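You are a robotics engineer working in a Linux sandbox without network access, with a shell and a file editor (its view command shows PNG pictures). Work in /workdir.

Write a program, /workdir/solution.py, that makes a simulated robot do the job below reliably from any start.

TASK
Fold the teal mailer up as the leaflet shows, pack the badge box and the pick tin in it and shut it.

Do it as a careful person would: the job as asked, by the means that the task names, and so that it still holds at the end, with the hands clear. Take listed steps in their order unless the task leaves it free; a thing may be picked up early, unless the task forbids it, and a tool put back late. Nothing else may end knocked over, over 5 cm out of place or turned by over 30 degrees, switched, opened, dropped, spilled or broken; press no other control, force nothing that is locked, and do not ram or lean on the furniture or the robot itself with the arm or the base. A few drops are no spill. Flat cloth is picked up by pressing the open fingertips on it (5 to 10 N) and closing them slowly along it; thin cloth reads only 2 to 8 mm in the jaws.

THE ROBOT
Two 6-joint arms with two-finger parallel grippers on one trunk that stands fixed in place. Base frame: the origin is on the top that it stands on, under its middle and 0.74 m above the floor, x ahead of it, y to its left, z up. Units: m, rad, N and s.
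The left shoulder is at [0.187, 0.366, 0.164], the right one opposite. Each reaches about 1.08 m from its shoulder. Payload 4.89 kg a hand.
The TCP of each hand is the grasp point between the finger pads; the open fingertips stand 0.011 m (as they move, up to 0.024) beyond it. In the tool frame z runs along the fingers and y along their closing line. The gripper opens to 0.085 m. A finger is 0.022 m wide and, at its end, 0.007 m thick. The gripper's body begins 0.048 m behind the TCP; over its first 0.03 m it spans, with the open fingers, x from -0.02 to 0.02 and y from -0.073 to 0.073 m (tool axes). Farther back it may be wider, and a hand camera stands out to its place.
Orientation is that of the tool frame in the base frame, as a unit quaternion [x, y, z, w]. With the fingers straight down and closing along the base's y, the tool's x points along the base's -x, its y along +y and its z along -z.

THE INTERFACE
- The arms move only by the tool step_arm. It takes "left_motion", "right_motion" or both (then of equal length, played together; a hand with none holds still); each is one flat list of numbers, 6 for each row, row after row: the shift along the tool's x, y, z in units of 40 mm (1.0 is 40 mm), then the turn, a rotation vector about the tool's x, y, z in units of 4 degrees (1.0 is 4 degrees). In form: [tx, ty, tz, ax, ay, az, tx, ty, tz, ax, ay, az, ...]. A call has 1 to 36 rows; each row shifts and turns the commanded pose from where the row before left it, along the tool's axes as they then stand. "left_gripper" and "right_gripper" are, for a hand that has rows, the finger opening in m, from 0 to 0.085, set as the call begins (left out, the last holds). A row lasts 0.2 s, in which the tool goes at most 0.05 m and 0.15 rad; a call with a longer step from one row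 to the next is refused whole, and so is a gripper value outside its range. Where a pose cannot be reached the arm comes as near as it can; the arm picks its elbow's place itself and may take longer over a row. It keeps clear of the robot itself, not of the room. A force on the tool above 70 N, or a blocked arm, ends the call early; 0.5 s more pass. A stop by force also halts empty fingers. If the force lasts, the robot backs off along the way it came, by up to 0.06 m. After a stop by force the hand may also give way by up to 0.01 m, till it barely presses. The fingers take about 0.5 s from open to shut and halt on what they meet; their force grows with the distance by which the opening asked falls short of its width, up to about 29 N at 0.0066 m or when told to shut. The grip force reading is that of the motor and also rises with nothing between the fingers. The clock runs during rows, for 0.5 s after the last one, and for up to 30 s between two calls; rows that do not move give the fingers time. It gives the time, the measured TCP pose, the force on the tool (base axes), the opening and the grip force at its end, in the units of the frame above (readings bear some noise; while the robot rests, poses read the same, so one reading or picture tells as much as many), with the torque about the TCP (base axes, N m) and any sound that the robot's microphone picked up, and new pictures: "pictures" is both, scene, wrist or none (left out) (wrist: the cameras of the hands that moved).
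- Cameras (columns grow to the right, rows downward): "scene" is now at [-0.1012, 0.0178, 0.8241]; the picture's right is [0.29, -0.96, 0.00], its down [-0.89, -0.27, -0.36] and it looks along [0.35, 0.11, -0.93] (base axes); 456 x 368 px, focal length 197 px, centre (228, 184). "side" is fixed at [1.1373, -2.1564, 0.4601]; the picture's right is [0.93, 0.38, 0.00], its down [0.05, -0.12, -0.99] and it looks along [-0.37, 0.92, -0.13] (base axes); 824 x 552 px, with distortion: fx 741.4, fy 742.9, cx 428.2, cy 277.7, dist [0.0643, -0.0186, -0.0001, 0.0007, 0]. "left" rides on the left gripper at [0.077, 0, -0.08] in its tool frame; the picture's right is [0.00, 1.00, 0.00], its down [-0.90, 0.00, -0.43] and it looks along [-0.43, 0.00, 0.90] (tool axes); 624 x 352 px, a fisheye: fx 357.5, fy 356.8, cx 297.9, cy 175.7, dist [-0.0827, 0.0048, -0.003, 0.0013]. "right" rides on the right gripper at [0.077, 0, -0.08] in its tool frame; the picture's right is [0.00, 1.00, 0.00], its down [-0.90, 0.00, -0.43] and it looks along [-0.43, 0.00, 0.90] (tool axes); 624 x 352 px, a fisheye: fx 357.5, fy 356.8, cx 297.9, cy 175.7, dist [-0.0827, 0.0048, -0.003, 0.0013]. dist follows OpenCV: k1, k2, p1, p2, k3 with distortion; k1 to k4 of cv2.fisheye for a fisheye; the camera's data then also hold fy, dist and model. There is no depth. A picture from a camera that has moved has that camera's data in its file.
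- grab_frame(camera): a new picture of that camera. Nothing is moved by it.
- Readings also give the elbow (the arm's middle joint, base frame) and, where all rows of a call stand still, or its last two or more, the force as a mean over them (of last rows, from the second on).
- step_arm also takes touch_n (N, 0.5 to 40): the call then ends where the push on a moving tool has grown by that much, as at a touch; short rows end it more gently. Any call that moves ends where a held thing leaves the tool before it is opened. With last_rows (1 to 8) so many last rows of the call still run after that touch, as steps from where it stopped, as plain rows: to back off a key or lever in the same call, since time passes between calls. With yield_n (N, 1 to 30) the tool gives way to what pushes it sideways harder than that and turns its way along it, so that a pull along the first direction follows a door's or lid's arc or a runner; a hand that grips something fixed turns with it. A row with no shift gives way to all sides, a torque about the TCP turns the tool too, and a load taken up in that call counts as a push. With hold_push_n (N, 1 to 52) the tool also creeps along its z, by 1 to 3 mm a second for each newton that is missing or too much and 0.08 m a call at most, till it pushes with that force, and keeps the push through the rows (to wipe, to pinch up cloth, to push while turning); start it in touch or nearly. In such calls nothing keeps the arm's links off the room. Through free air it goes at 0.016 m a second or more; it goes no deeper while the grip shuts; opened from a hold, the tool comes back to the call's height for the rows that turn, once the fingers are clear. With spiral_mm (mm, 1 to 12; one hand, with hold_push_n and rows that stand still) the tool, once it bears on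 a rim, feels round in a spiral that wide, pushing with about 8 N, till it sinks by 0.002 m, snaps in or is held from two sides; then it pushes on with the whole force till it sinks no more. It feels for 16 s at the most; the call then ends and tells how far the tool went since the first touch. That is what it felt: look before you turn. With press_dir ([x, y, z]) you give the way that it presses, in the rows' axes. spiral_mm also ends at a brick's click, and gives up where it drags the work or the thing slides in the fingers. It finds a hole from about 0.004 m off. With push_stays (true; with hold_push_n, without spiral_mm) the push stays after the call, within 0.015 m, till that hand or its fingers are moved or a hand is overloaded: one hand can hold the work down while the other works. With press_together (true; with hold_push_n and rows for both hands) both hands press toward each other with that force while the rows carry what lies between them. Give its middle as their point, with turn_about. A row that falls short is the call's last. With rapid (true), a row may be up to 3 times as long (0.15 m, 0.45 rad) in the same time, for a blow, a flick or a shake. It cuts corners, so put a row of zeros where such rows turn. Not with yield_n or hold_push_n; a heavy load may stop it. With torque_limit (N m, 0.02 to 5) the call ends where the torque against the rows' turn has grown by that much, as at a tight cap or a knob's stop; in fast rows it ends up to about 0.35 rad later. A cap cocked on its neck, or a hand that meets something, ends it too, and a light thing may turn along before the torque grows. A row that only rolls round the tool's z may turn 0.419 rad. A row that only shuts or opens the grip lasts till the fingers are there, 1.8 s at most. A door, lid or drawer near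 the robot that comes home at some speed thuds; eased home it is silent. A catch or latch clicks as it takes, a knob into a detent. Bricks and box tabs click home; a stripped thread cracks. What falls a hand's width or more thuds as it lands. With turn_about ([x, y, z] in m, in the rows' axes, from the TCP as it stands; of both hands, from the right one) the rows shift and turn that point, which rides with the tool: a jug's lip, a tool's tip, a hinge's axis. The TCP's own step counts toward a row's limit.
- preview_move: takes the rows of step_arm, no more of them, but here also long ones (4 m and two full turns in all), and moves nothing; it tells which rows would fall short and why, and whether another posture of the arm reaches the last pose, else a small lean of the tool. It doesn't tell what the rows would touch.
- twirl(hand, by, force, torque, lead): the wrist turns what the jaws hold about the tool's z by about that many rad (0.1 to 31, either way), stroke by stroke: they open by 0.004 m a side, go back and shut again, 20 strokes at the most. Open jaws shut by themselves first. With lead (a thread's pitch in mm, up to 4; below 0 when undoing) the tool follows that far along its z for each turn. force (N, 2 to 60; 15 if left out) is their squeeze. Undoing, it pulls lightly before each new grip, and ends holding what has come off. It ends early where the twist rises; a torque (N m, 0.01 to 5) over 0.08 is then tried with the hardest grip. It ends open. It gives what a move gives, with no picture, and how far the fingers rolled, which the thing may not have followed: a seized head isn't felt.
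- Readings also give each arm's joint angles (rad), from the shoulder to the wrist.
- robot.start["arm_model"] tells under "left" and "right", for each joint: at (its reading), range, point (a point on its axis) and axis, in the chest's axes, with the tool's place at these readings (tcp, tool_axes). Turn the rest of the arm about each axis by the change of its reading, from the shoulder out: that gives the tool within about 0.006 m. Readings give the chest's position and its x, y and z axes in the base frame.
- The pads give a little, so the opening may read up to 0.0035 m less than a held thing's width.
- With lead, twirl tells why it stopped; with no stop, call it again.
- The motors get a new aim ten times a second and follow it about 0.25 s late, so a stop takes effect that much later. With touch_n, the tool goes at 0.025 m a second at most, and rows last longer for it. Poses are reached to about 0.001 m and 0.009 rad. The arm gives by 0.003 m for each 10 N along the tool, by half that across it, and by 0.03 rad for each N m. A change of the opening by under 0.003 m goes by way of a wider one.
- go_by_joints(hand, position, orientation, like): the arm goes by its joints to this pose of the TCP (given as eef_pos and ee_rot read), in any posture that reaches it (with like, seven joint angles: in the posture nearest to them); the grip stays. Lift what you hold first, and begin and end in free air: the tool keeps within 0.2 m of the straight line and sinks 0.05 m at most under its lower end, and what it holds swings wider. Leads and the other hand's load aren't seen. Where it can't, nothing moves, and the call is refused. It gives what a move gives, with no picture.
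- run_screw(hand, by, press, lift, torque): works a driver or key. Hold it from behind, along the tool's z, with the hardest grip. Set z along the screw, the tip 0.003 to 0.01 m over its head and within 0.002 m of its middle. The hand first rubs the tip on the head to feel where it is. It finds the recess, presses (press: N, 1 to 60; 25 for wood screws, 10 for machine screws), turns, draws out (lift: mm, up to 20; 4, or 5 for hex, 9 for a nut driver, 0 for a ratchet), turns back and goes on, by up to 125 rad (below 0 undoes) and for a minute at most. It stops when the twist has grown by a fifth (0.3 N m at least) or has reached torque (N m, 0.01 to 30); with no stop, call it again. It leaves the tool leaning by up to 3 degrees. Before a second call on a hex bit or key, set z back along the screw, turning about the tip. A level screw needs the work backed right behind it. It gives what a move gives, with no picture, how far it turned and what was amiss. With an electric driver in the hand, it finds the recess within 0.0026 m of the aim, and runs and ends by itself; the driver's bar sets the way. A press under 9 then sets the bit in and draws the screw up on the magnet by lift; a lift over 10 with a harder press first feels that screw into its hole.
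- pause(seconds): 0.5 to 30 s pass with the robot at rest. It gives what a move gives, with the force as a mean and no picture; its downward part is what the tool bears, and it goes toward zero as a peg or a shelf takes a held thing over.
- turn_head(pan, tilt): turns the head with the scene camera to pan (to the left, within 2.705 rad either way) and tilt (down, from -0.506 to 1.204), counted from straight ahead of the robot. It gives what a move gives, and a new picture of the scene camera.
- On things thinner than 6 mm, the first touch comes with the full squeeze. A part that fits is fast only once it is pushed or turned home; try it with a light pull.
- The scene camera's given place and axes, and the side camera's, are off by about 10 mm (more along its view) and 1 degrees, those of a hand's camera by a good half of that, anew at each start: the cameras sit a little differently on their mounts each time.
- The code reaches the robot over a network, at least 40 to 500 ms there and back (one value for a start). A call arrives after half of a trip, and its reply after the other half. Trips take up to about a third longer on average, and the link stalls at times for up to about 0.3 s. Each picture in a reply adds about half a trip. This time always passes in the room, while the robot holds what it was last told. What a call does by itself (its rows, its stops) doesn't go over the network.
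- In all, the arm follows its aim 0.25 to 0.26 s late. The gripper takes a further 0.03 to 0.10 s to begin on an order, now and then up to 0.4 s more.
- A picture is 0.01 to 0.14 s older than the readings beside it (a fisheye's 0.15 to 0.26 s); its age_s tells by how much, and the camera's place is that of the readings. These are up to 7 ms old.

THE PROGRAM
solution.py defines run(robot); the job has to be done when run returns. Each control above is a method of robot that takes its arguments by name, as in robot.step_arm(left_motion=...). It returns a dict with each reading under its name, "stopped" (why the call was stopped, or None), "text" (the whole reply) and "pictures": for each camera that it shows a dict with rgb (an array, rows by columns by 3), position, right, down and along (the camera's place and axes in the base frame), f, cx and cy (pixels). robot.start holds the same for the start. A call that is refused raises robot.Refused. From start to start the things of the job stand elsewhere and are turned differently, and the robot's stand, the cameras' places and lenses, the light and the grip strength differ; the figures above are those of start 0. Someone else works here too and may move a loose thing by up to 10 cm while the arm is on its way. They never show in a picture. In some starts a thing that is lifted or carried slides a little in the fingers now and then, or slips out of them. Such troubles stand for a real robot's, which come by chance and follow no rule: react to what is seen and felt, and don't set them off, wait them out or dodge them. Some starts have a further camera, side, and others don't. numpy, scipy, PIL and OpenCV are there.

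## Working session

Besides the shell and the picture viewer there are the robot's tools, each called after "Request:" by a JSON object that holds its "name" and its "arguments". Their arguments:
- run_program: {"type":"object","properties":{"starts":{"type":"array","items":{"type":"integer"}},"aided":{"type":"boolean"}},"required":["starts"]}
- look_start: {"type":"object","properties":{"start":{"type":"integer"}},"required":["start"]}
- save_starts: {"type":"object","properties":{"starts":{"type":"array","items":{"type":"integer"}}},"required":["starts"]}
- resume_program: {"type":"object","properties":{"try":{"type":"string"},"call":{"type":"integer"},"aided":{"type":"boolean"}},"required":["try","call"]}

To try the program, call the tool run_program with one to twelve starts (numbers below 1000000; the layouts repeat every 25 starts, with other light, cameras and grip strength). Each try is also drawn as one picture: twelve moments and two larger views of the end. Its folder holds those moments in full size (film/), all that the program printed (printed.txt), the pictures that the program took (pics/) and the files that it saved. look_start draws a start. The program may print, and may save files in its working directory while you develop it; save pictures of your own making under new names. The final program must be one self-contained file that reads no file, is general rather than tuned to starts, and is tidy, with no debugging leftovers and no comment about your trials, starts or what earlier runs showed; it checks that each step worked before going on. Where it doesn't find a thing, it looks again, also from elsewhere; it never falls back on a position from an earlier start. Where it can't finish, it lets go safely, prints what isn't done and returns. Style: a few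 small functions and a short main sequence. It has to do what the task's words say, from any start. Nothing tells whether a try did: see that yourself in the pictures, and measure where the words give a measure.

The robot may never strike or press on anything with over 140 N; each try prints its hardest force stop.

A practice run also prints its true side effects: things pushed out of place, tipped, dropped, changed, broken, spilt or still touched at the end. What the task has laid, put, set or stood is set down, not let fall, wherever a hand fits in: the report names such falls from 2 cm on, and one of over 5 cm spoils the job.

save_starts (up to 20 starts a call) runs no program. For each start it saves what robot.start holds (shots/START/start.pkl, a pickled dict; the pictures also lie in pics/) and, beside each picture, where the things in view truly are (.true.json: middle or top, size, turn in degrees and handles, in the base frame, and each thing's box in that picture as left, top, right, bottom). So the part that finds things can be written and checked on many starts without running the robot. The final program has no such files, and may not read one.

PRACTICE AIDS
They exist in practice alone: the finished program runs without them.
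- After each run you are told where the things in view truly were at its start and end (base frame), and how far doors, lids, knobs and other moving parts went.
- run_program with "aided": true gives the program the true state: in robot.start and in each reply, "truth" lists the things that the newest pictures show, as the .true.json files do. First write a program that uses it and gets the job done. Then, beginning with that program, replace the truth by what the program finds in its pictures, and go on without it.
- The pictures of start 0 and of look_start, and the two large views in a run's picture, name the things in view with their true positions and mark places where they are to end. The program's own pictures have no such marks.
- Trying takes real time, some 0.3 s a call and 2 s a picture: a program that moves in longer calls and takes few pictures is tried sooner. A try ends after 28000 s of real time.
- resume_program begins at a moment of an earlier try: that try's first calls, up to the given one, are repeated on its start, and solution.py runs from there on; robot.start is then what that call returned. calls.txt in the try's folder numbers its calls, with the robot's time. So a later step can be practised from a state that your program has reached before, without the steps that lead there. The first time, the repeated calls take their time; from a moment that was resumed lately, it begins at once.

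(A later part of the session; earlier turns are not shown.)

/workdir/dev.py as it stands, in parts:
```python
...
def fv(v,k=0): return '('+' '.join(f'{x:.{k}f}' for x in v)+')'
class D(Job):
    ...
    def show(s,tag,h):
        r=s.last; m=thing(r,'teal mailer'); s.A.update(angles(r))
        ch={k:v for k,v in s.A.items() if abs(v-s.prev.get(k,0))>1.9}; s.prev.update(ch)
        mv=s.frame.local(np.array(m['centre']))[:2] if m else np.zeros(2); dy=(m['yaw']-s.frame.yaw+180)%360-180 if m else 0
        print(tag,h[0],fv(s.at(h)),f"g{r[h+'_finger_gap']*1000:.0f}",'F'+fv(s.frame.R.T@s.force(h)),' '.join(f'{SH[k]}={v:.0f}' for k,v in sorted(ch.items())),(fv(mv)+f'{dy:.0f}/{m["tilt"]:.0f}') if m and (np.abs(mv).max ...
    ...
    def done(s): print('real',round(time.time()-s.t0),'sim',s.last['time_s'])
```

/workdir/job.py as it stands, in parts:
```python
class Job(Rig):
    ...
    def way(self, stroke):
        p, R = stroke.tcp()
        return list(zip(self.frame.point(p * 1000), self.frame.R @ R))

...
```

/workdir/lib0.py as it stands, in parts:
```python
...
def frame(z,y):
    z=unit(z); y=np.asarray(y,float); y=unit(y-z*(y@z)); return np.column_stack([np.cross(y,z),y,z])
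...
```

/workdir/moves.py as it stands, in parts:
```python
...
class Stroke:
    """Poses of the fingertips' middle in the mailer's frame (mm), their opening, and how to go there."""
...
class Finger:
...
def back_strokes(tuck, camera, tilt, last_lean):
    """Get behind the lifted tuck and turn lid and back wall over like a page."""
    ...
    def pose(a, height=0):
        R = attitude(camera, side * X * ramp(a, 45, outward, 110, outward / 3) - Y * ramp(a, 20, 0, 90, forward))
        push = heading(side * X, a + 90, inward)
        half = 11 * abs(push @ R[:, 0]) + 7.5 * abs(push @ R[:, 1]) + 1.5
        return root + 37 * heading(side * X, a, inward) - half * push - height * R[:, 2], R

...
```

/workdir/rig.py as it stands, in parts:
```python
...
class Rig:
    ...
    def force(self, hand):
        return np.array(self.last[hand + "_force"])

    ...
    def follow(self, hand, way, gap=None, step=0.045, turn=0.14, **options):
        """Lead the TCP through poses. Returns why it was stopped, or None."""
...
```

```bash
cd /workdir; cat kin.py rig.py model.py
```

```text
import numpy as np
from scipy.spatial.transform import Rotation
UP = np.array([0.0, 0.0, 1.0])
def unit(v):
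    v = np.asarray(v, float)
    return v / np.linalg.norm(v, axis=-1, keepdims=True)
def dot(a, b):
    return (a * b).sum(-1)
class Arm:
    def __init__(self, model, chest):
        p = np.array(model["point"]) + chest
        axis = np.array(model["axis"])
        self.base = p[0]
        self.flip = np.array([1.0, axis[0][2], 1.0])
        across = unit(axis[1]) * self.flip[1]
        flat = lambda v: np.linalg.norm(v - across * (v @ across))
        self.upper, self.fore = flat(p[3] - p[1]), flat(p[4] - p[3])
        self.offset = (p[5] - p[0]) @ across
        self.link = (p[6] - p[5]) @ unit(axis[5]) * -self.flip[1]
        self.tool = (model["tcp"] + chest - p[5]) @ np.array(model["tool_axes"])[2]
        self.range = np.array(model["range"])[[0, 1, 3, 4, 5, 6]]
    def joints(self, p, R):
        x, z = R[..., 0] * self.flip, R[..., 2] * self.flip
        w = (p - self.base) * self.flip - self.tool * z
        with np.errstate(invalid="ignore"):
            pan = np.arctan2(w[..., 1], w[..., 0]) - np.arcsin(self.offset / np.hypot(w[..., 0], w[..., 1]))
            f = np.stack([np.cos(pan), np.sin(pan), 0 * pan], -1)
            n = np.cross(UP, f)
            u = unit(np.cross(z, n))
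            a, b = dot(w - self.link * u, f), (w - self.link * u)[..., 2]
            elbow = np.arccos((a * a + b * b - self.upper ** 2 - self.fore ** 2) / (2 * self.upper * self.fore))
        lift = np.arctan2(a, b) - np.arctan2(self.fore * np.sin(elbow), self.upper + self.fore * np.cos(elbow))
        pitch = np.arctan2(-u[..., 2], dot(u, f))
        roll = np.arctan2(-dot(x, np.cross(z, u)), -dot(x, u))
        return np.stack([pan, lift, elbow, lift + elbow - pitch, np.arccos(dot(z, n)), roll], -1)
    def chain(self, q):
        c = lambda a: np.cos(a)[..., None]
        s = lambda a: np.sin(a)[..., None]
        pan, lift, elbow, wrist, swing, roll = np.moveaxis(q, -1, 0)
        f = np.stack([np.cos(pan), np.sin(pan), 0 * pan], -1)
        n = np.cross(UP, f)
        pitch = lift + elbow - wrist
        u = f * c(pitch) - UP * s(pitch)
        z = -(f * s(pitch) + UP * c(pitch)) * s(swing) + n * c(swing)
        x = -u * c(roll) - np.cross(z, u) * s(roll)
        e = self.upper * (f * s(lift) + UP * c(lift))
        w1 = e + self.fore * (f * s(lift + elbow) + UP * c(lift + elbow))
        w2 = w1 + self.offset * n
        w3 = w2 + self.link * u
        pts = np.stack([0 * n, self.offset * n, e + self.offset * n, e, w1, w2, w3, w3 + self.tool * z], -2)
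        x, z = x * self.flip, z * self.flip
        return self.base + pts * self.flip, np.stack([x, np.cross(z, x), z], -1)
HANDS = ("left", "right")
LINK_RADII = np.array([70, 65, 58, 63, 48, 51, 51, 45, 40, 20, 12, 12, 25]) / 1000
POST = np.array([[[0, 0, 0], [0, 0, 0.22]], [[0, 0, 0.22], [-0.1, 0, 0.8]],
                 [[0, 0, 0.08], [0.05, 0, 0.08]], [[-0.1, 0, 0.78], [-0.1, 0, 0.84]]], float)
POST_RADII = np.array([0.045, 0.032, 0.032, 0.11])


class Stuck(Exception):
    """A step cannot be carried out as planned."""


def reach(gap):
    """How far the fingertips stand beyond the TCP at an opening."""
    return np.sqrt(0.0575 ** 2 - (gap / 2 - 0.0055) ** 2) - 0.033


def hand_capsules(p, R, gap):
    """End points of the capsules that enclose the gripper's body, knuckles, fingers and camera."""
    wide, tip = 0.043 + 0.14 * gap, gap / 2 + 0.002
    ends = [[(0, 0, -0.16), (0, 0, -0.09)], [(0, -wide, -0.068), (0, wide, -0.068)],
            [(0, -tip, 0.005), (0, -wide, -0.06)], [(0, tip, 0.005), (0, wide, -0.06)],
            [(0.03, 0, -0.12), (0.08, 0, -0.095)]]
    return p[..., None, None, :] + np.einsum("...ij,cej->...cei", R, ends)


def capsules(arm, q, gap):
    """End points of the capsules that enclose an arm, from its column to its hand camera."""
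    P, R = arm.chain(q)
    hand = hand_capsules(P[..., 7, :], R, gap)
    line = np.concatenate([P[..., :1, :] * [1, 1, 0], P[..., :7, :], hand[..., 0, :1, :]], -2)
    return np.concatenate([np.stack([line[..., :-1, :], line[..., 1:, :]], -2), hand], -3)


def clear_of(links, radii, points):
    """Least distance between a set of capsules and a cloud of points."""
    if not len(points):
        return np.ones(links.shape[:-3])
    a, d = links[..., 0, :], links[..., 1, :] - links[..., 0, :]
    along, dd = d @ points.T - dot(d, a)[..., None], dot(d, d)[..., None]
    t = np.clip(along / dd, 0, 1)
    square = dot(points, points) - 2 * a @ points.T + dot(a, a)[..., None] - 2 * t * along + t * t * dd
    return (np.sqrt(np.abs(square.min(-1))) - radii).min(-1)


def apart(a, radii_a, b, radii_b):
    """Least distance between two sets of capsules."""
    p, q = a[..., :, None, 0, :], b[..., None, :, 0, :]
    d, e, r = a[..., :, None, 1, :] - p, b[..., None, :, 1, :] - q, p - q
    dd, ee, de, dr, er = dot(d, d), dot(e, e) + 1e-12, dot(d, e), dot(d, r), dot(e, r)
    s = np.clip((de * er - ee * dr) / (dd * ee - de * de + 1e-12), 0, 1)
    t = np.clip((de * s + er) / ee, 0, 1)
    s = np.clip((de * t - dr) / dd, 0, 1)
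    between = np.linalg.norm(r + s[..., None] * d - t[..., None] * e, axis=-1)
    return (between - radii_a[:, None] - radii_b).min((-2, -1))


def freedom(arm, q, links):
    """Room left to the joint limits, the head post and the arm's own lower links, in metres."""
    limits = np.minimum(q - arm.range[:, 0], arm.range[:, 1] - q).min(-1) * 0.2
    bent = (np.sin(q[..., 4]) - 0.3) * 0.2
    post = apart(links[..., 2:, :, :], LINK_RADII[2:], POST, POST_RADII)
    own = apart(links[..., 6:, :, :], LINK_RADII[6:], links[..., :3, :, :], LINK_RADII[:3])
    return np.nan_to_num(np.min([limits, bent, post, own], 0), nan=-1.0)


class Rig:
    """Both arms: keeps the commanded poses, plans free moves and sends rows."""

    def __init__(self, robot, model):
        self.robot, self.last = robot, robot.start
        chest = np.array(robot.start["chest position"])
        self.arms = {h: Arm(model[h], chest) for h in HANDS}
        self.gap = {h: min(max(robot.start[h + "_finger_gap"], 0.0), 0.085) for h in HANDS}
        self.aim = {h: self.pose(h) for h in HANDS}
        self.things = np.zeros((0, 3))
        self.random = np.random.default_rng(0)

    def pose(self, hand):
        return np.array(self.last[hand + "_eef_pos"]), Rotation.from_quat(self.last[hand + "_ee_rot"]).as_matrix()

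    def force(self, hand):
        return np.array(self.last[hand + "_force"])

    def links(self, hand):
        arm = self.arms[hand]
        return capsules(arm, arm.joints(*self.pose(hand)), self.gap[hand])

    def rows(self, hand, way, step, turn):
        p, R = self.aim[hand]
        rows = []
        for q, Q in way:
            twist = Rotation.from_matrix(R.T @ Q).as_rotvec()
            n = max(1, int(np.ceil(max(np.linalg.norm(q - p) / step, np.linalg.norm(twist) / turn))))
            shift, spin = (q - p) / n, Rotation.from_rotvec(twist / n).as_matrix()
            for _ in range(n):
                row = np.r_[R.T @ shift / 0.04, twist / n / np.radians(4)]
                p, R = p + shift, R @ spin
                rows.append((row, (p, R)))
        return rows

    def follow(self, hand, way, gap=None, step=0.045, turn=0.14, **options):
        """Lead the TCP through poses. Returns why it was stopped, or None."""
        if gap is not None:
            self.gap[hand] = float(gap)
        rows = self.rows(hand, way, step, turn)
        for i in range(0, len(rows), 36):
            part = rows[i:i + 36]
            motion = {hand + "_motion": [float(v) for row, _ in part for v in row], hand + "_gripper": self.gap[hand]}
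            self.last = self.robot.step_arm(**motion, **options)
            self.aim[hand] = part[-1][1]
            missed = np.linalg.norm(self.pose(hand)[0] - self.aim[hand][0]) > 0.015
            if self.last["stopped"] or missed:
                self.aim[hand] = self.pose(hand)
                return self.last["stopped"] or "fell short"
        return None

    def wait(self, hand, rows=2, gap=None, **options):
        return self.follow(hand, [self.aim[hand]] * rows, gap, **options)

    def settle(self, hand, within=0.0008):
        """In free air, take out the difference between the commanded and the measured pose."""
        goal = self.aim[hand]
        for _ in range(2):
            p, R = self.pose(hand)
            if np.linalg.norm(p - goal[0]) < within and np.abs(R - goal[1]).max() < 0.012:
                return
            self.aim[hand] = p, R
            self.follow(hand, [goal])

    def room(self, hand, q, gap):
        """Room around the arm, in metres, for each posture in q."""
        arm, other = self.arms[hand], HANDS[hand == "left"]
        links = capsules(arm, q, gap)
        room = np.minimum(freedom(arm, q, links), apart(links[:, 2:], LINK_RADII[2:], self.links(other), LINK_RADII))
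        room = np.minimum(room, (links[:, 4:, :, 2].min(-1) - LINK_RADII[4:]).min(-1))
        room = np.minimum(room, clear_of(links[:, 4:], LINK_RADII[4:] + 0.005, self.things))
        return np.nan_to_num(room, nan=-1.0)

    def route(self, hand, goal, gap):
        """Postures of a clear way to a pose: straight in the joints if possible, else by detours."""
        arm = self.arms[hand]
        lifted = lambda pose, by: arm.joints(pose[0] + UP * by, pose[1])
        first, last = lifted(self.aim[hand], 0), lifted(goal, 0)
        if not np.isfinite(first + last).all():
            raise Stuck(f"the {hand} arm cannot reach the pose")
        ends = self.room(hand, np.array([first, last]), gap)
        if ends[1] < -0.012:
            raise Stuck(f"there is no room for the {hand} arm")
        routes = [[first, last]]
        for a, b in itertools.product((0, 0.05, 0.11, 0.2), repeat=2):
            routes.append([first, lifted(self.aim[hand], a), lifted(goal, b), last])
        for route in routes[1:] * 25:
            side = self.random.normal(0, [0.45, 0.2, 0.3, 0.3, 0.1, 0.5])
            share = self.random.uniform(0.2, 0.8)
            routes.append(route[:2] + [route[1] * share + route[2] * (1 - share) + side] + route[2:])
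        pace = np.array([3.0, 3.0, 2.5, 1.5, 1.2, 1.0])
        length = lambda a, b: np.linalg.norm((b - a) * pace)
        routes = [r for r in routes if np.isfinite(r).all()]
        for route in sorted(routes, key=lambda r: sum(map(length, r, r[1:]))):
            q = np.vstack([np.linspace(a, b, int(length(a, b) / 0.07) + 2)[1:] for a, b in zip(route, route[1:])])
            gone = np.cumsum([length(a, b) for a, b in zip(np.vstack([first, q]), q)])
            need = np.minimum(0.02, np.minimum(ends[0] + 0.03 * gone, ends[1] + 0.03 * (gone[-1] - gone)) - 0.002)
            if all((self.room(hand, q[i::4], gap) >= need[i::4]).all() for i in range(min(4, len(q)))):
                return q
        raise Stuck(f"there is no clear way for the {hand} arm")

    def travel(self, hand, goal, gap=None):
        """Move through free air to a pose."""
        gap = self.gap[hand] if gap is None else gap
        for _ in range(3):
            P, R = self.arms[hand].chain(self.route(hand, goal, max(gap, self.gap[hand])))
            way, (p, Q) = [], self.aim[hand]
            for i in range(len(P) - 1):
                if np.linalg.norm(P[i + 1, -1] - p) > 0.045 or np.trace(Q.T @ R[i + 1]) < 1 + 2 * np.cos(0.14):
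                    p, Q = P[i, -1], R[i]
                    way.append((p, Q))
            if not self.follow(hand, way + [goal], gap):
                return
        raise Stuck(f"the {hand} arm was held up on its way")
def mirrored(half):
    return half + [(-x, y) for x, y in reversed(half)]


def arc(x, y, radius, first, last):
    return [(x + radius * np.cos(a), y + radius * np.sin(a)) for a in np.radians(np.linspace(first, last, 5))]


def blank():
    """The flat mailer in mm. For each panel: its parent, a point of its crease, its direction, its outline."""
    panels = {
        "base": (None, None, None, mirrored([(83, -52.5), (83, 52.5)])),
        "front": ("base", (0, -52.5), (0, -1), mirrored(arc(0, -111, 11, 90, 0) + [(80.5, -111), (80.5, -52.5)])),
        "back": ("base", (0, 52.5), (0, 1), mirrored([(80.5, 52.5), (80.5, 111.5)])),
        "lid": ("back", (0, 111.5), (0, 1), mirrored([(72.5, 111.5), (72.5, 213.5)])),
        "tuck": ("lid", (0, 213.5), (0, 1), mirrored([(67.5, 213.5)] + arc(47.5, 246, 20, 0, 90))),
    }
    ear = [(79.5, 55.5), (124, 55.5), (128, 59.5), (128, 92.5), (103, 107), (79.5, 108.5)]
    sides = {
        "front ear": ("front", 79.5, [(x, -y) for x, y in ear]),
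        "back ear": ("back", 79.5, ear),
        "wing": ("lid", 72.4, [(72.4, 114), (84.4, 116.5), (99.4, 126.5), (112.4, 141.5), (122, 157.5),
                               (122, 189.5), (72.4, 205.5)]),
        "outer": ("base", 83, [(83, -53.5), (142.5, -53.5), (142.5, 53.5), (83, 53.5)]),
        "top": ("outer", 142.5, [(142.5, -53.5), (149, -53.5), (149, 53.5), (142.5, 53.5)]),
        "inner": ("top", 149, [(149, -50), (206.5, -46.5), (206.5, 46.5), (149, 50)]),
    }
    for side, mark in ((1, "+"), (-1, "-")):
        for name, (parent, x, outline) in sides.items():
            parent += mark if parent in sides else ""
            panels[name + mark] = (parent, (side * x, 0), (side, 0), [(side * a, b) for a, b in outline])
    return panels


PANELS = blank()
CREASES = [name for name in PANELS if name != "base"]


def turned(axis, degrees):
    return Rotation.from_rotvec(np.multiply(axis, np.radians(degrees))).as_matrix()


def placed(angles):
    """For each panel, the rotation and shift that take its flat mid-plane to its folded place (mm)."""
    out = {"base": (np.eye(3), 1.5 * UP)}
    for name in CREASES:
        parent, point, (dx, dy), _ = PANELS[name]
        R, t = out[parent]
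        fold, point = turned((dy, -dx, 0), angles.get(name, 0.0)), np.array([*point, 0.0])
        out[name] = R @ fold, t + R @ (point - fold @ point)
    return out


class Frame:
    """Where something lies on the table; its own points are in mm."""

    def __init__(self, x, y, yaw):
        self.origin, self.yaw = np.array([x, y, 0.0]), yaw
        self.R = turned(UP, yaw)

    def point(self, p):
        return self.origin + np.asarray(p, float) @ self.R.T / 1000

    def local(self, p):
        return (p - self.origin) @ self.R * 1000


def surface(angles):
    """Points spread over the folded mailer (mm)."""
    points = []
    for name, (R, t) in placed(angles).items():
        outline = np.array(PANELS[name][3], np.float32)
        low, high = outline.min(0), outline.max(0)
        grid = itertools.product(*(np.linspace(a, b, int((b - a) / 28) + 2) for a, b in zip(low, high)))
        flat = [p for p in grid if cv2.pointPolygonTest(outline, p, True) > -4]
        points.append(np.array(flat) @ R[:, :2].T + t)
    return np.vstack(points)
```

```bash
cd /workdir; cat moves.py job.py dev.py lab.py solution.py
```

```text
X, Y = np.eye(3)[:2]


class Stroke:
    """Poses of the fingertips' middle in the mailer's frame (mm), their opening, and how to go there."""

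    def __init__(self, poses, gap=0, **how):
        self.poses, self.gap, self.how = [(np.asarray(p, float), R) for p, R in poses], gap / 1000, how

    def tcp(self):
        p, R = (np.array(v) for v in zip(*self.poses))
        return p / 1000 - R[:, :, 2] * reach(self.gap), R


def attitude(camera, lean=(0, 0, 0)):
    """Tool axes: fingers down with the camera toward a direction, then the wrist leaned by a vector of degrees."""
    return turned(np.cross(UP, lean), 1) @ np.column_stack([camera, np.cross(camera, UP), -UP])


def heading(u, degrees, v=UP):
    return u * np.cos(np.radians(degrees)) + v * np.sin(np.radians(degrees))


def on(panel, angles, flat):
    """Where a point of the flat blank comes to lie."""
    R, t = placed(angles)[panel]
    return R @ flat + t


def kept(degrees):
    """What remains of a fold once the card has sprung back."""
    return 0.6 * np.sign(degrees) * max(abs(degrees) - 14, 0)


class Finger:
    """The shut fingers at work on a flap: out points to its free edge, tilt leans them along its crease."""

    def __init__(self, out, camera, tilt=0):
        self.out, self.upright = out, attitude(camera, np.cross(UP, out) * tilt)
        self.half = np.abs(out @ self.upright[:, :2]) @ [11, 6.5]
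        self.rise = np.abs(self.upright[2, :2]) @ [11, 6.5]

    def at(self, point, lean=0.0, gap=0.0):
        """The pose that has the leading edge of the fingertips at a point, but not below the table."""
        turn = turned(np.cross(UP, self.out), lean)
        point = np.maximum(point, [-999, -999, 2 * self.half * np.sin(np.radians(lean)) + 1.0])
        return point + turn @ ((self.half + gap / 2) * self.out + self.rise * UP), turn @ self.upright

    def behind(self, edge, slope, lean, depth=17):
        """The pose that bears on a flap from behind, given its free edge and its slope."""
        return self.at(edge - depth * heading(self.out, max(slope, 90 - lean)), lean)

    def pry(self, edge, rise):
        """Press on the cut edge of a flat flap and lift it until it stays off the table."""
        out, start = self.out, edge(0) + 6 * self.out
        push = dict(hold_push_n=16, press_dir=-out, relative=True)
        return [Stroke([self.at(start + z * UP) for z in (40, 12, 3)], step=0.03, settle=True),
                Stroke([self.at(start), self.at(edge(0) + 3 * out)], step=0.003, settle=True),
                Stroke([self.at(edge(0) - 5 * out)], step=0.0007, touch_n=3, feel=True),
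                Stroke([self.at(edge(0))] * 5, **push),
                Stroke([self.at(edge(a) + heading(out, a + 90)) for a in range(0, rise + 1, 3)], **push),
                Stroke([self.at(edge(rise) + 12 * heading(out, rise)), self.at(start + 6 * out + 35 * UP)], step=0.02)]

    def scoop(self, edge, lean):
        """Come down beside a lifted edge."""
        return Stroke([self.at(edge * [1, 1, 0] + d * self.out + z * UP, lean) for d, z in ((16, 40), (8, 3))],
                      step=0.02, settle=True)


def ramp(value, *corners):
    return float(np.interp(value, corners[::2], corners[1::2]))


def front_strokes(x, camera, tilt):
    finger = Finger(-Y, camera, tilt)
    edge = lambda a: on("front", {"front": a}, [x, -111, -1.5])
    behind = lambda a: finger.behind(edge(a), a, ramp(a, 25, 1, 85, 25))
    return finger.pry(edge, 39) + [
        finger.scoop(edge(0), 1),
        Stroke([behind(a) for a in np.arange(12, 71, 8)], touch_n=18),
        Stroke([behind(a) for a in np.linspace(80, 160, 9)] + [behind(160)] * 2, touch_n=30),
        Stroke([behind(a) for a in np.linspace(160, 70, 5)] + [finger.at(edge(70) - 15 * Y + 30 * UP, 20)], step=0.02)]


def tuck_strokes(camera, tilt):
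    return Finger(Y, camera, tilt).pry(lambda a: on("tuck", {"tuck": a}, [0, 266, -1.5]), 45)


def back_strokes(tuck, camera, tilt, last_lean):
    """Get behind the lifted tuck and turn lid and back wall over like a page."""
    finger = Finger(Y, camera, tilt)
    edge = lambda *a: on("tuck", dict(zip(("back", "lid", "tuck"), a)), [0, 266, -1.5])
    behind = lambda *a: finger.behind(edge(*a), sum(a), ramp(a[0], 70, 1, 130, last_lean), ramp(a[0], 0, 17, 60, 24))
    over = lambda a, sag=1.0: behind(a, 10 * sag, ramp(a, 20, 36, 70, tuck + 5 * sag))
    return [finger.scoop(edge(0, 0, 0), 1),
            Stroke([behind(0, 0, tuck), behind(0, 2, 30), behind(3, 6, 36), over(8), over(14)], touch_n=18),
            Stroke([over(a) for a in np.linspace(14, 160, 18)] + [over(160)] * 2, step=0.025),
            Stroke([over(a, ramp(a, 85, 0, 160, 1)) for a in np.linspace(160, 72, 9)]
                   + [finger.at(edge(72, 0, tuck) + 15 * Y + 30 * UP)], step=0.03)]


def ear_strokes(wall, side, angles, camera, outward, forward, peak=145):
    """Sweep an ear into the box with the shut fingers."""
    panel, inward = f"{wall} ear{'+' if side > 0 else '-'}", -np.array([*PANELS[wall][2], 0.0])
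    root = on(wall, angles, [side * 79.5, 0, 0] - inward * 72)

    def pose(a, height=0):
        R = attitude(camera, side * X * ramp(a, 45, outward, 110, outward / 3) - Y * ramp(a, 20, 0, 90, forward))
        push = heading(side * X, a + 90, inward)
        half = 11 * abs(push @ R[:, 0]) + 7.5 * abs(push @ R[:, 1]) + 1.5
        return root + 37 * heading(side * X, a, inward) - half * push - height * R[:, 2], R

    first = angles.get(panel, 0) - 20
    return [Stroke([pose(first, 70), pose(first)], step=0.02),
            Stroke([pose(a) for a in np.linspace(first, peak, 14)] + [pose(peak)] * 2, step=0.012),
            Stroke([pose(a) for a in np.linspace(peak, 70, 5)] + [pose(70, 70)], step=0.02)]


def wall_strokes(side, facing):
    """Raise a side wall, roll its inner wall over with one finger and squeeze the two together."""
    out, creases = side * X, [name + "+-"[side < 0] for name in ("outer", "top", "inner")]
    rolled = lambda degrees: Finger(out, heading(facing * out, degrees, -Y), -8 * side)
    edge = lambda *a: on(creases[2], dict(zip(creases, a)), [side * 206.5, 0, -1.5])
    behind = lambda *a: rolled(ramp(a[0], 18, 0, 48, 90)).behind(edge(*a), sum(a), 1)
    fork = lambda x, z, gap: rolled(90).at((x - 6.5) * out + z * UP, 0, gap)
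    return rolled(0).pry(lambda a: edge(0, max(a - 15, a / 2), min(15, a / 2)), 57) + [
        rolled(0).scoop(edge(0, 0, 0), 1),
        Stroke([behind(0, 17, 0), behind(1, 26, 5), behind(5, 32, 8), behind(11, 33, 8), behind(18, 33, 8)], touch_n=18),
        Stroke([behind(a, 32, 8) for a in np.linspace(18, 60, 8)], step=0.015),
        Stroke([fork(104, 96, 58)] * 2, 58),
        Stroke([fork(*key, 58) for key in ((85, 102), (62, 101), (48, 93), (38, 81), (32, 67))], 58, touch_n=20),
        Stroke([fork(29, 58, 58), fork(28.5, 48, 58)], 58, touch_n=20),
        Stroke([fork(38.5, 38, 48)] * 2, 48),
        Stroke([fork(48.5, 31, 38)] * 2, 38),
        Stroke([fork(58.5, 26, 28)] * 2, 28),
        Stroke([fork(67, 22, 19)] * 2, 19),
        Stroke([fork(75, 22, 9.5)] * 5, 0),
        Stroke([fork(75, z, 9.5) for z in (22, 22, 90)], 30, step=0.02)]


class Move:
    """One piece of work: ways for one hand to do it, and spots where the other may hold the mailer down."""

    def __init__(self, plans, spots, shapes):
        self.plans, self.holds = plans, None
        self.keys = [[(*(v[[0, len(v) // 2, -1]] for v in s.tcp()), s.gap) for s in plan] for plan in plans]
        if spots:
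            leans = [0 * X] + [heading(X, a, Y) * by for by in (17, 33) for a in range(0, 360, 45)]
            axes = [attitude(heading(X, a, Y), lean) for lean in leans for a in range(0, 360, 45)]
            holds = Stroke([((x, y, 3 + abs(R[2, :2]) @ [11, 6.5]), R) for R in axes for x, y in spots])
            cloud = np.vstack([surface(shape) for shape in shapes]) / 1000
            room = clear_of(hand_capsules(*holds.tcp(), 0), LINK_RADII[8:], cloud[cloud[:, 2] > 0.008])
            self.holds = Stroke([pose for pose, r in zip(holds.poses, room) if r > min(0.003, room.max() - 0.002)])

    def cast(self, arms, frame, clutter, enough=0.03):
        """The roomiest choice for a place of the mailer: room, working hand, its strokes, the holding pose."""
        def postures(hand, p, R, gap):
            q = arms[hand].joints(frame.point(p * 1000), frame.R @ R)
            links = capsules(arms[hand], q, gap)
            room = np.minimum(freedom(arms[hand], q, links), clear_of(links[:, 3:], LINK_RADII[3:], clutter))
            return links, np.nan_to_num(room, nan=-1.0)

        ways = []
        for hand, (plan, keys) in itertools.product(HANDS, zip(self.plans, self.keys)):
            p, R = (np.concatenate([key[i] for key in keys]) for i in (0, 1))
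            links, room = postures(hand, p, R, max(key[2] for key in keys))
            ways.append((min(room.min(), enough), hand, plan, links))
        ways.sort(key=lambda way: -way[0])
        if self.holds is None:
            return (*ways[0][:3], None)
        best = (-1.0, None, None, None)
        holders = {hand: postures(hand, *self.holds.tcp(), 0) for hand in HANDS}
        for room, hand, plan, links in ways:
            others, free = holders[HANDS[hand == "left"]]
            fit = np.flatnonzero(free > best[0])
            if room <= max(best[0], 0) or not len(fit):
                continue
            free = np.minimum(free[fit], room)
            for pose in links[::2]:
                free = np.minimum(free, apart(others[fit, 2:], LINK_RADII[2:], pose[2:], LINK_RADII[2:]))
                fit, free = fit[free > max(best[0], -0.01)], free[free > max(best[0], -0.01)]
            if len(fit):
                best = (free.max(), hand, plan, self.holds.poses[fit[free.argmax()]])
        return best


def tuck_move(angles):
    styles = itertools.product((Y, -Y), (0, 15, -15))
    return Move([tuck_strokes(*style) for style in styles], [(0, 125), (0, 150)], [angles])


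def back_move(angles):
    styles = itertools.product((Y, -Y), (0, 15, -15), (1, 20))
    shapes = [angles | {"back": a, "lid": 10} for a in (100, 120, 140, 160)]
    return Move([back_strokes(angles["tuck"], *style) for style in styles], [(137, -20), (-137, -20)], shapes)


def front_move(angles, side):
    styles = itertools.product((Y, -Y), (0, -15 * side))
    shapes = [angles | {"front": a} for a in (90, 125, 160)]
    return Move([front_strokes(side * 66, *style) for style in styles], [(side * 105, 25), (side * 120, 20)], shapes)


def ear_move(angles, wall, side):
    outward, forward = (30, 20) if wall == "back" else (10, 0)
    plans = [ear_strokes(wall, side, angles, heading(side * X, a, -Y), outward, forward) for a in (0, 45, 90)]
    return Move(plans, [(-side * x, y) for x in (20, 45) for y in (-20, -5)], [angles])


def wall_move(angles, side):
    return Move([wall_strokes(side, facing) for facing in (1, -1)],
                [(-side * x, y) for x in (25, 40) for y in (-20, -5)], [angles])


def carried(frame, path, pose):
    """A pose that rides with the mailer along a path, in the frame that the mailer has now."""
    return [(frame.local(place.point(pose[0])), frame.R.T @ place.R @ pose[1]) for place in path]


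def slide_move(frame, path):
    """Pinch the flat blank between two of its slots and slide it along a path."""
    plans = []
    for side, lean, facing in itertools.product((1, -1), repeat=3):
        R = attitude(facing * X, 30 * lean * X)
        grip = lambda z: (np.array([side * 76.8 + 0.9 * lean, 0, z]) - 11 * lean * facing * R[:, 0], R)
        way = carried(frame, path, grip(1))
        plans.append([Stroke([grip(60), grip(14), grip(6)], 48, step=0.03, settle=True),
                      Stroke([grip(1)], 48, step=0.003),
                      Stroke([grip(1)] * 3, 28),
                      Stroke(way, 28, step=0.02, turn=0.09),
                      Stroke(way[-1:] * 2 + carried(frame, path[-1:], grip(60)), 42, step=0.03)])
    return Move(plans, [], [])


def shift_move(frame, path, angles):
    """Pinch the front wall and slide the box along a path."""
    plans = []
    for side, facing in itertools.product((1, -1), repeat=2):
        grip = lambda z: (on("front", angles, [side * 28, -95, 0]) + z * UP, attitude(facing * X))
        way = carried(frame, path, grip(0))
        plans.append([Stroke([grip(70), grip(0)], 36, step=0.03),
                      Stroke([grip(0)] * 3, 0),
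                      Stroke(way, 0, step=0.02, turn=0.09),
                      Stroke(way[-1:] * 2 + carried(frame, path[-1:], grip(70)), 30, step=0.03)])
    return Move(plans, [], [])


def between(a, b, turn):
    """Places on the way from one place of the mailer to another, turning by so many degrees."""
    return [Frame(*(a.origin + t * (b.origin - a.origin))[:2], a.yaw + t * turn) for t in np.linspace(0, 1, 17)]
class Job(Rig):
    """The robot, and what it knows of the mailer and of the things around it."""

    def __init__(self, robot, model):
        super().__init__(robot, model)
        self.frame, self.angles, self.clutter = None, {}, np.zeros((0, 3))

    def way(self, stroke):
        p, R = stroke.tcp()
        return list(zip(self.frame.point(p * 1000), self.frame.R @ R))

    def go(self, hand, pose, gap=None):
        """Travel round the mailer and all else to a pose."""
        self.things = np.vstack([self.clutter, self.frame.point(surface(self.angles))])
        self.travel(hand, pose, gap)

    def stand_by(self, hand):
        self.go(hand, (np.array([0.4, 0.42 if hand == "left" else -0.42, 0.24]), attitude(-X)))

    def play(self, hand, stroke):
        how, way = dict(stroke.how), self.way(stroke)
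        settle, feel = how.pop("settle", False), how.pop("feel", False)
        if how.pop("relative", False):
            self.aim[hand] = way[0]
        if "press_dir" in how:
            how["press_dir"] = (how["press_dir"] @ stroke.poses[0][1]).tolist()
        why = self.follow(hand, way, stroke.gap, **how)
        if why and "held thing" in why:
            why = self.follow(hand, way[-1:], **how)
        if feel != bool(why):
            raise Stuck(f"the {hand} hand {why[:90] if why else 'felt nothing'}")
        if settle:
            self.settle(hand)

    def perform(self, move):
        room, hand, plan, hold = move.cast(self.arms, self.frame, self.clutter)
        if room < 0:
            raise Stuck("the arms have no room")
        other = HANDS[hand == "left"]
        self.stand_by(hand if hold else other)
        if hold:
            p, R = hold
            above = Stroke([(p - 75 * R[:, 2], R)], step=0.03)
            self.go(other, self.way(above)[0], 0)
            self.play(other, Stroke([(p - 14 * R[:, 2], R), (p + 3 * UP, R)], step=0.03, settle=True))
            self.play(other, Stroke([(p + 3 * UP, R)] * 5, hold_push_n=42, push_stays=True, press_dir=-UP))
        self.go(hand, self.way(plan[0])[0], plan[0].gap)
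        for stroke in plan:
            self.play(hand, stroke)
        if hold:
            self.follow(other, self.way(above), step=0.03)
            self.aim[other] = self.pose(other)
        return hand
exec(open('/workdir/lab.py').read()); exec(open('/workdir/job.py').read())
TN={'front wall':'front','back wall':'back','lid':'lid','tuck flap':'tuck'}
for _w,_m in(('left','-'),('right','+')):
    for _a,_b in(('front ear','front ear'),('back ear','back ear'),('outer wall','outer'),('wall top','top'),('inner wall','inner'),('lid wing','wing')): TN[f'{_w} {_a}']=_b+_m
SH={n:{'front':'F','back':'B','front ear':'eF','back ear':'eB','outer':'o','top':'t','inner':'i','wing':'w'}.get(n.rstrip('+-'),n.rstrip('+-'))+n[len(n.rstrip('+-')):] for n in CREASES}
def angles(r): return {TN[t['name'][12:]]:t['now'] for t in r.get('truth',[]) if 'moves' in t and t['name'][12:] in TN}
def thing(r,n):
    for t in r.get('truth',[]):
        if t['name']==n: return t
def fit_truth(r,old=None):
    A=[];B=[];ys=[]; PIV={'front':(0,-52.5),'back':(0,52.5),'outer-':(-83,0),'outer+':(83,0)}
    for t in r.get('truth',[]):
        n=TN.get(t['name'][12:]) if 'moves' in t else None
        if t['name']=='teal mailer': A.append((0,0));B.append(t['centre'][:2]); ys.append((t['yaw'],0.7))
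        elif n in PIV: A.append(PIV[n]);B.append(t['pivot'][:2])
        if n in('outer+','outer-'): ys.append((np.degrees(np.arctan2(t['axis'][1],t['axis'][0]))+(90 if n=='outer+' else -90),1.5))
    if not ys: return old
    A=np.array(A)/1000;B=np.array(B); a=A-A.mean(0); q=B-B.mean(0)
    if len(A)>2: ys.append((np.degrees(np.arctan2((a[:,0]*q[:,1]-a[:,1]*q[:,0]).sum(),(a*q).sum())),1.))
    yaw=np.degrees(np.angle(sum(w*np.exp(1j*np.radians(y)) for y,w in ys)))
    return Frame(*(B.mean(0)-turned(UP,yaw)[:2,:2]@A.mean(0)),yaw)
def fv(v,k=0): return '('+' '.join(f'{x:.{k}f}' for x in v)+')'
class D(Job):
    def __init__(s,robot,cams=('scene',)):
        Job.__init__(s,robot,_st['arm_model']); s.prev={}; s.A={}; s.t0=time.time(); s.verbose=True; s.cams=cams; s.n=0; s.look(); s.prev=dict(s.A)
    def snap(s,*cams):
        T={t['name']:t for t in s.last.get('truth',[])}
        for c in cams: T.update({t['name']:t for t in s.robot.grab_frame(camera=c)['truth']})
        s.last=dict(s.last,truth=list(T.values())); s.A.update(angles(s.last))
    def look(s):
        s.snap(*s.cams); s.frame=fit_truth(s.last,s.frame); s.angles=dict(s.A); s.prev=dict(s.A)
        print('M',fv(s.frame.origin[:2],3),round(s.frame.yaw,1),' '.join(f'{SH[k]}={v:.0f}' for k,v in sorted(s.A.items()) if abs(v)>1.5),f"t={s.last['time_s']:.0f}")
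    def at(s,h):
        p,R=s.pose(h); return s.frame.local(p+R[:,2]*reach(s.last[h+'_finger_gap']))
    def show(s,tag,h):
        r=s.last; m=thing(r,'teal mailer'); s.A.update(angles(r))
        ch={k:v for k,v in s.A.items() if abs(v-s.prev.get(k,0))>1.9}; s.prev.update(ch)
        mv=s.frame.local(np.array(m['centre']))[:2] if m else np.zeros(2); dy=(m['yaw']-s.frame.yaw+180)%360-180 if m else 0
        print(tag,h[0],fv(s.at(h)),f"g{r[h+'_finger_gap']*1000:.0f}",'F'+fv(s.frame.R.T@s.force(h)),' '.join(f'{SH[k]}={v:.0f}' for k,v in sorted(ch.items())),(fv(mv)+f'{dy:.0f}/{m["tilt"]:.0f}') if m and (np.abs(mv).max()>1.5 or abs(dy)>1.5 or m['tilt']>0) else '',*[l[:80] for l in r['text'].split('\n') if 'click' in l or 'thud' in l])
    def play(s,h,st):
        try: Job.play(s,h,st)
        finally:
            s.n+=1
            if s.verbose and (not s.plan or st in s.plan or 'push_stays' in st.how): s.show(s.plan.index(st) if st in s.plan else 'H',h)
    def do(s,name,move,verbose=True):
        c=move.cast(s.arms,s.frame,s.clutter); s.verbose=verbose; s.plan=c[2] or []
        print('==',name,round(c[0]*1000),c[1],c[2] and move.plans.index(c[2]),c[3] and (fv(c[3][0]),fv(-c[3][1][:2,2],2)))
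        h=s.perform(move); s.look(); return h
    def to(s,x,y,yaw,flat=True,turn=None):
        b=Frame(x,y,yaw); path=between(s.frame,b,(yaw-s.frame.yaw+180)%360-180 if turn is None else turn)
        s.do('move',slide_move(s.frame,path) if flat else shift_move(s.frame,path,s.angles),False)
    def done(s): print('real',round(time.time()-s.t0),'sim',s.last['time_s'])
import itertools, cv2, time, pickle
for _f in('kin','rig','model','moves'): exec(open(f'/workdir/{_f}.py').read())
np.set_printoptions(precision=3,suppress=True,linewidth=200)
_st=pickle.load(open('/workdir/shots/4/start.pkl','rb'))
ARMS={h:Arm(_st['arm_model'][h],np.array(_st['chest position'])) for h in HANDS}
def stages():
    A={}; out={}
    out['tuck']=tuck_move(A); A=A|{'tuck':18}
    out['back']=back_move(A); A=A|{'back':85,'back ear+':-36,'back ear-':-36}
    out['f+']=front_move(A,1); out['f-']=front_move(A,-1); A=A|{'front':85,'front ear+':-36,'front ear-':-36}
    for s in(1,-1):
        for w in('front','back'): out[f'e{w[0]}{s}']=ear_move(A,w,s); A=A|{w+' ear'+'+-'[s<0]:80}
    for s in(1,-1): out[f'w{s}']=wall_move(A,s); m='+-'[s<0]; A=A|{'outer'+m:90,'top'+m:90,'inner'+m:90}
    return out
def why(move,frame,plans=None):
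    for h in HANDS:
        for i,keys in enumerate(move.keys):
            if plans and i not in plans: continue
            p,R=(np.concatenate([k[j] for k in keys]) for j in(0,1)); A=ARMS[h]
            q=A.joints(frame.point(p*1000),frame.R@R); L=capsules(A,q,max(k[2] for k in keys))
            lim=np.minimum(q-A.range[:,0],A.range[:,1]-q)
            print(h,i,'nan',np.isnan(q).any(1).sum(),'lim',np.degrees(np.nanmin(lim,0)).round(),'roll',np.degrees([np.nanmin(q[:,5]),np.nanmax(q[:,5])]).round(),'post %.0f own %.0f'%(1000*np.nanmin(apart(L[:,2:],LINK_RADII[2:],POST,POST_RADII)),1000*np.nanmin(apart(L[:,6:],LINK_RADII[6:],L[:,:3],LINK_RADII[:3]))))
exec(open('/workdir/dev.py').read())
def run(robot):
  x=D(robot)
  try:
    x.to(0.30,0.05,71)
    x.do('tuck',tuck_move(x.angles))
    x.do('back',back_move(x.angles))
    x.do('front',front_move(x.angles,1))
    for s in(1,-1):
        for w in('front','back'): x.do(f'ear {w} {s}',ear_move(x.angles,w,s))
    x.to(0.28,0,90,False)
    x.do('w+',wall_move(x.angles,1))
  except Stuck as e: print('STUCK',e)
  x.done()
```

```bash
cd /workdir; ls runs/032_start4 runs/032_start4/film; cat runs/032_start4/calls.txt | cut -c1-170 | sed -n 1,70p; cat sheet.py; ls tmp
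```

```text
runs/032_start4:
calls.txt
film
film.png
pics
printed.txt
solution.py

runs/032_start4/film:
00_0s.png
01_17s.png
02_33s.png
03_53s.png
04_79s.png
05_100s.png
06_121s.png
07_146s.png
08_170s.png
09_211s.png
10_238s.png
11_280s.png
1 0.1 s grab_frame
2 2.2 s step_arm
3 5.7 s step_arm
4 7.1 s step_arm
5 7.9 s step_arm
6 8.8 s step_arm
7 9.8 s step_arm
8 11.0 s step_arm
9 15.0 s step_arm
10 16.4 s step_arm
11 16.6 s grab_frame
12 20.4 s step_arm
13 24.3 s step_arm
14 25.7 s step_arm
15 26.5 s step_arm
16 28.1 s step_arm
17 32.6 s step_arm
18 33.9 s step_arm
19 34.7 s step_arm
20 35.5 s step_arm
21 36.7 s step_arm
22 38.8 s step_arm
23 40.4 s step_arm
24 44.3 s step_arm
25 45.5 s step_arm
26 46.7 s step_arm
27 46.8 s grab_frame
28 53.1 s step_arm
29 55.2 s step_arm
30 56.6 s step_arm
31 57.5 s step_arm
32 58.3 s step_arm
33 59.9 s step_arm
34 63.4 s step_arm
35 64.6 s step_arm
36 65.4 s step_arm
37 66.2 s step_arm
38 70.8 s step_arm
39 78.6 s step_arm
40 79.4 s step_arm
41 83.9 s step_arm
42 85.1 s step_arm
43 85.2 s grab_frame
44 89.3 s step_arm
45 91.3 s step_arm
46 92.7 s step_arm
47 93.6 s step_arm
48 94.4 s step_arm
49 96.0 s step_arm
50 99.6 s step_arm
51 100.8 s step_arm
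52 101.6 s step_arm
53 102.8 s step_arm
54 103.7 s step_arm
55 104.5 s step_arm
56 106.2 s step_arm
57 107.8 s step_arm
58 111.2 s step_arm
59 112.3 s step_arm
60 113.5 s step_arm
61 114.3 s step_arm
62 117.3 s step_arm
63 121.0 s step_arm
64 123.2 s step_arm
65 124.4 s step_arm
66 124.5 s grab_frame
67 127.3 s step_arm
68 129.8 s step_arm
69 131.2 s step_arm
70 132.0 s step_arm
import sys,cv2,numpy as np
def sheet(files,out,cols=2,rot=False,scale=1.0):
    ims=[]
    for f in files:
        im=cv2.imread(f)
        if rot: im=im[::-1,::-1].copy()
        if scale!=1: im=cv2.resize(im,None,fx=scale,fy=scale,interpolation=cv2.INTER_AREA if scale<1 else cv2.INTER_CUBIC)
        cv2.putText(im,f.split('/')[-1][:-4],(3,14),0,0.5,(0,255,255),1); ims.append(im)
    H=max(i.shape[0] for i in ims); W=max(i.shape[1] for i in ims)
    S=np.zeros((H*((len(ims)+cols-1)//cols),W*cols,3),np.uint8)
    for k,i in enumerate(ims): S[k//cols*H:k//cols*H+i.shape[0],k%cols*W:k%cols*W+i.shape[1]]=i
    cv2.imwrite(out,S)
if __name__=='__main__':
    import argparse
    a=argparse.ArgumentParser(); a.add_argument('f',nargs='+'); a.add_argument('-c',type=int,default=2); a.add_argument('-r',action='store_true'); a.add_argument('-s',type=float,default=1); a.add_argument('-o',default='/workdir/tmp/s.png')
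    a=a.parse_args(); sheet(a.f,a.o,a.c,a.r,a.s)
a.pkl
b.pkl
corr4.npy
flat.npy
flat.png
map.py
pm.py
q.py
s.png
scenes0.png
scenes1.png
scenes2.png
```

View /workdir/start0/pics/000_scene.png

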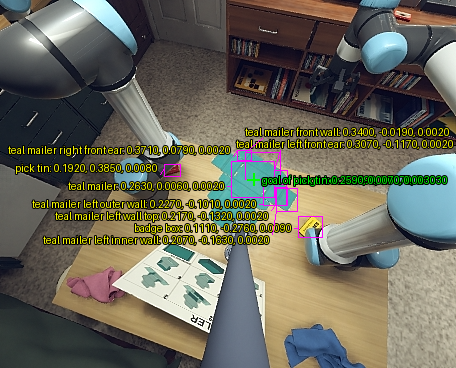

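View /workdir/runs/032_start4/film.png

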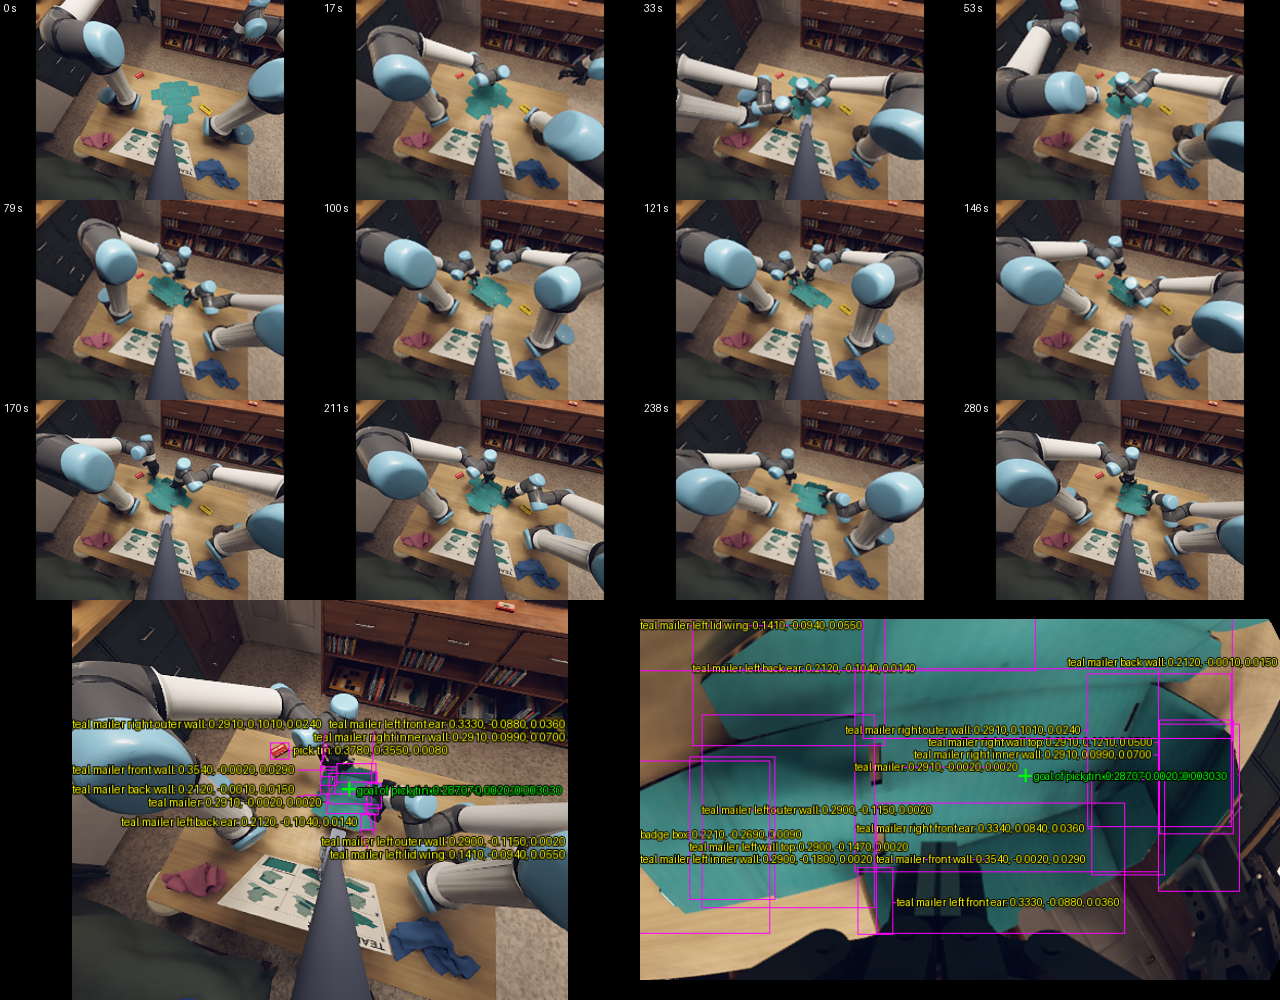

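```bash
cd /workdir; ls runs; for r in runs/02[0-9]* runs/03[01]*; do echo "#### $r"; grep -n -i -E "B=" $r/printed.txt | head -12 | cut -c1-150; done
```

```text
002_start1
004_start11
005_start4
006_start4
007_start4
008_start4
009_start4
010_start4
011_start4
012_start4
013_start4
014_start4
015_start15
016_start19
017_start19
018_start4
019_start4
020_start4
021_start4
022_start4
023_start2
023_start4
024_start4
025_start4
026_start4
027_start4
028_start4
029_start4
030_start4
031_start4
032_start4
#### runs/020_start4
6:lift15 r (0 263 13) g71 F(-0.4 5.8 0.6) B=2 lid=2 (-1 -1)-0/0
7:lift30 r (0 261 25) g71 F(1.5 7.0 -0.1) B=3 lid=5 tuck=2 (0 -2)-0/0
8:push r (0 232 44) g78 F(-1.2 25.2 31.4) B=-0 lid=-0 tuck=56 (-0 -6)-0/0
12:pull40 r (-0 177 113) g3 F(-0.9 0.5 -1.6) B=16 lid=12 tuck=40 (-1 -40)1/1
13:pull80 r (-1 81 166) g3 F(1.9 0.2 -0.5) B=26 lid=42 tuck=48 (-2 -41)1/0
14:slide r (-0 81 143) g10 F(-0.7 2.0 2.7) B=14 lid=47 tuck=70 (-1 -41)1/0
15:regrip r (-0 81 142) g0 F(-1.1 0.5 0.4) B=6 lid=16 tuck=33 (-1 -41)1/0
27:free r (-0 146 231) g40 F(0.3 0.2 0.7) B=6 lid=16 (-1 -41)1/0
#### runs/021_start4
#### runs/022_start4
#### runs/023_start2
#### runs/023_start4
#### runs/024_start4
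#### runs/025_start4
#### runs/026_start4
#### runs/027_start4
#### runs/028_start4
#### runs/029_start4
9:3 l (0 270 38) g0 F(-1 12 2) B=3 lid=8 tuck=5 (1 -2)0/0
10:4 l (1 293 34) g0 F(-0 0 -0) B=0 lid=0 tuck=1 (1 -2)0/0
#### runs/030_start4
#### runs/031_start4
```

```bash
cd /workdir; python3 -c "
import cv2
a=cv2.imread('runs/032_start4/film/04_79s.png'); print(a.shape)
b=cv2.imread('runs/032_start4/film/03_53s.png')
c=lambda a:cv2.resize(a[100:280,170:370],None,fx=3,fy=3,interpolation=cv2.INTER_CUBIC)
import numpy as np
cv2.imwrite('tmp/s.png',np.hstack([c(b),c(a)]))"
```

```text
(400, 640, 3)
```

View /workdir/tmp/s.png

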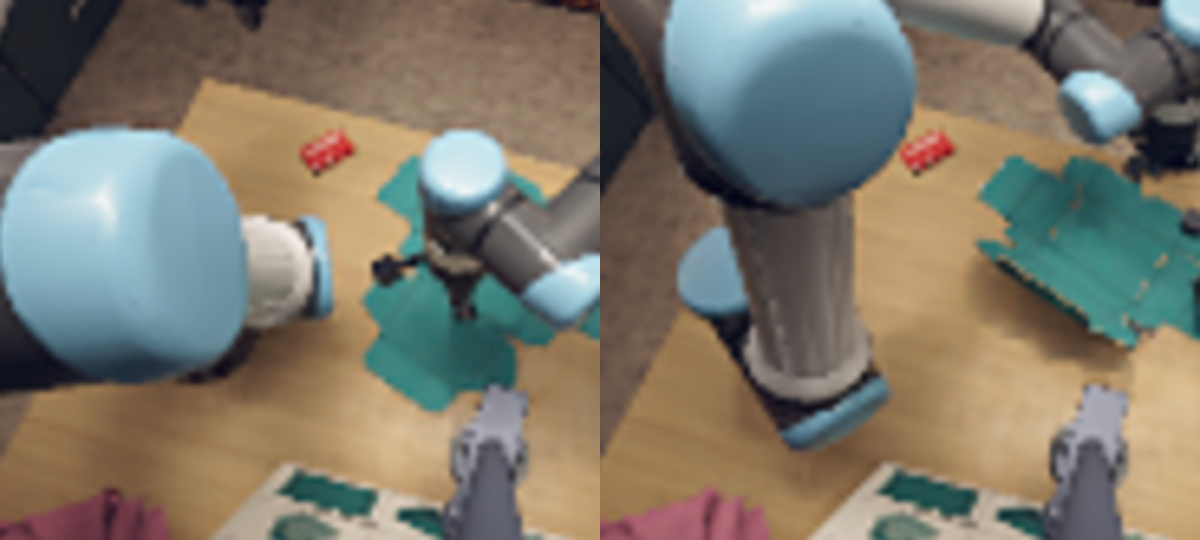

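```bash
cd /workdir; cat > solution.py <<'E'
exec(open('/workdir/dev.py').read())
def run(robot):
  x=D(robot); x.gap={h:0 for h in HANDS}
  S=back_strokes(18,Y,0,1)
  print('holder',x.frame.R.T@x.pose('right')[1])
  for i,p in enumerate(S[2].poses):
    x.follow('left',x.way(Stroke([p])),0,step=0.025)
    x.show(i,'left'); print('     holderF',fv(x.frame.R.T@x.force('right')))
    if i in(8,10,12): robot.grab_frame(camera='scene');robot.grab_frame(camera='right')
  x.done()
E
```

```text
(no output)
```

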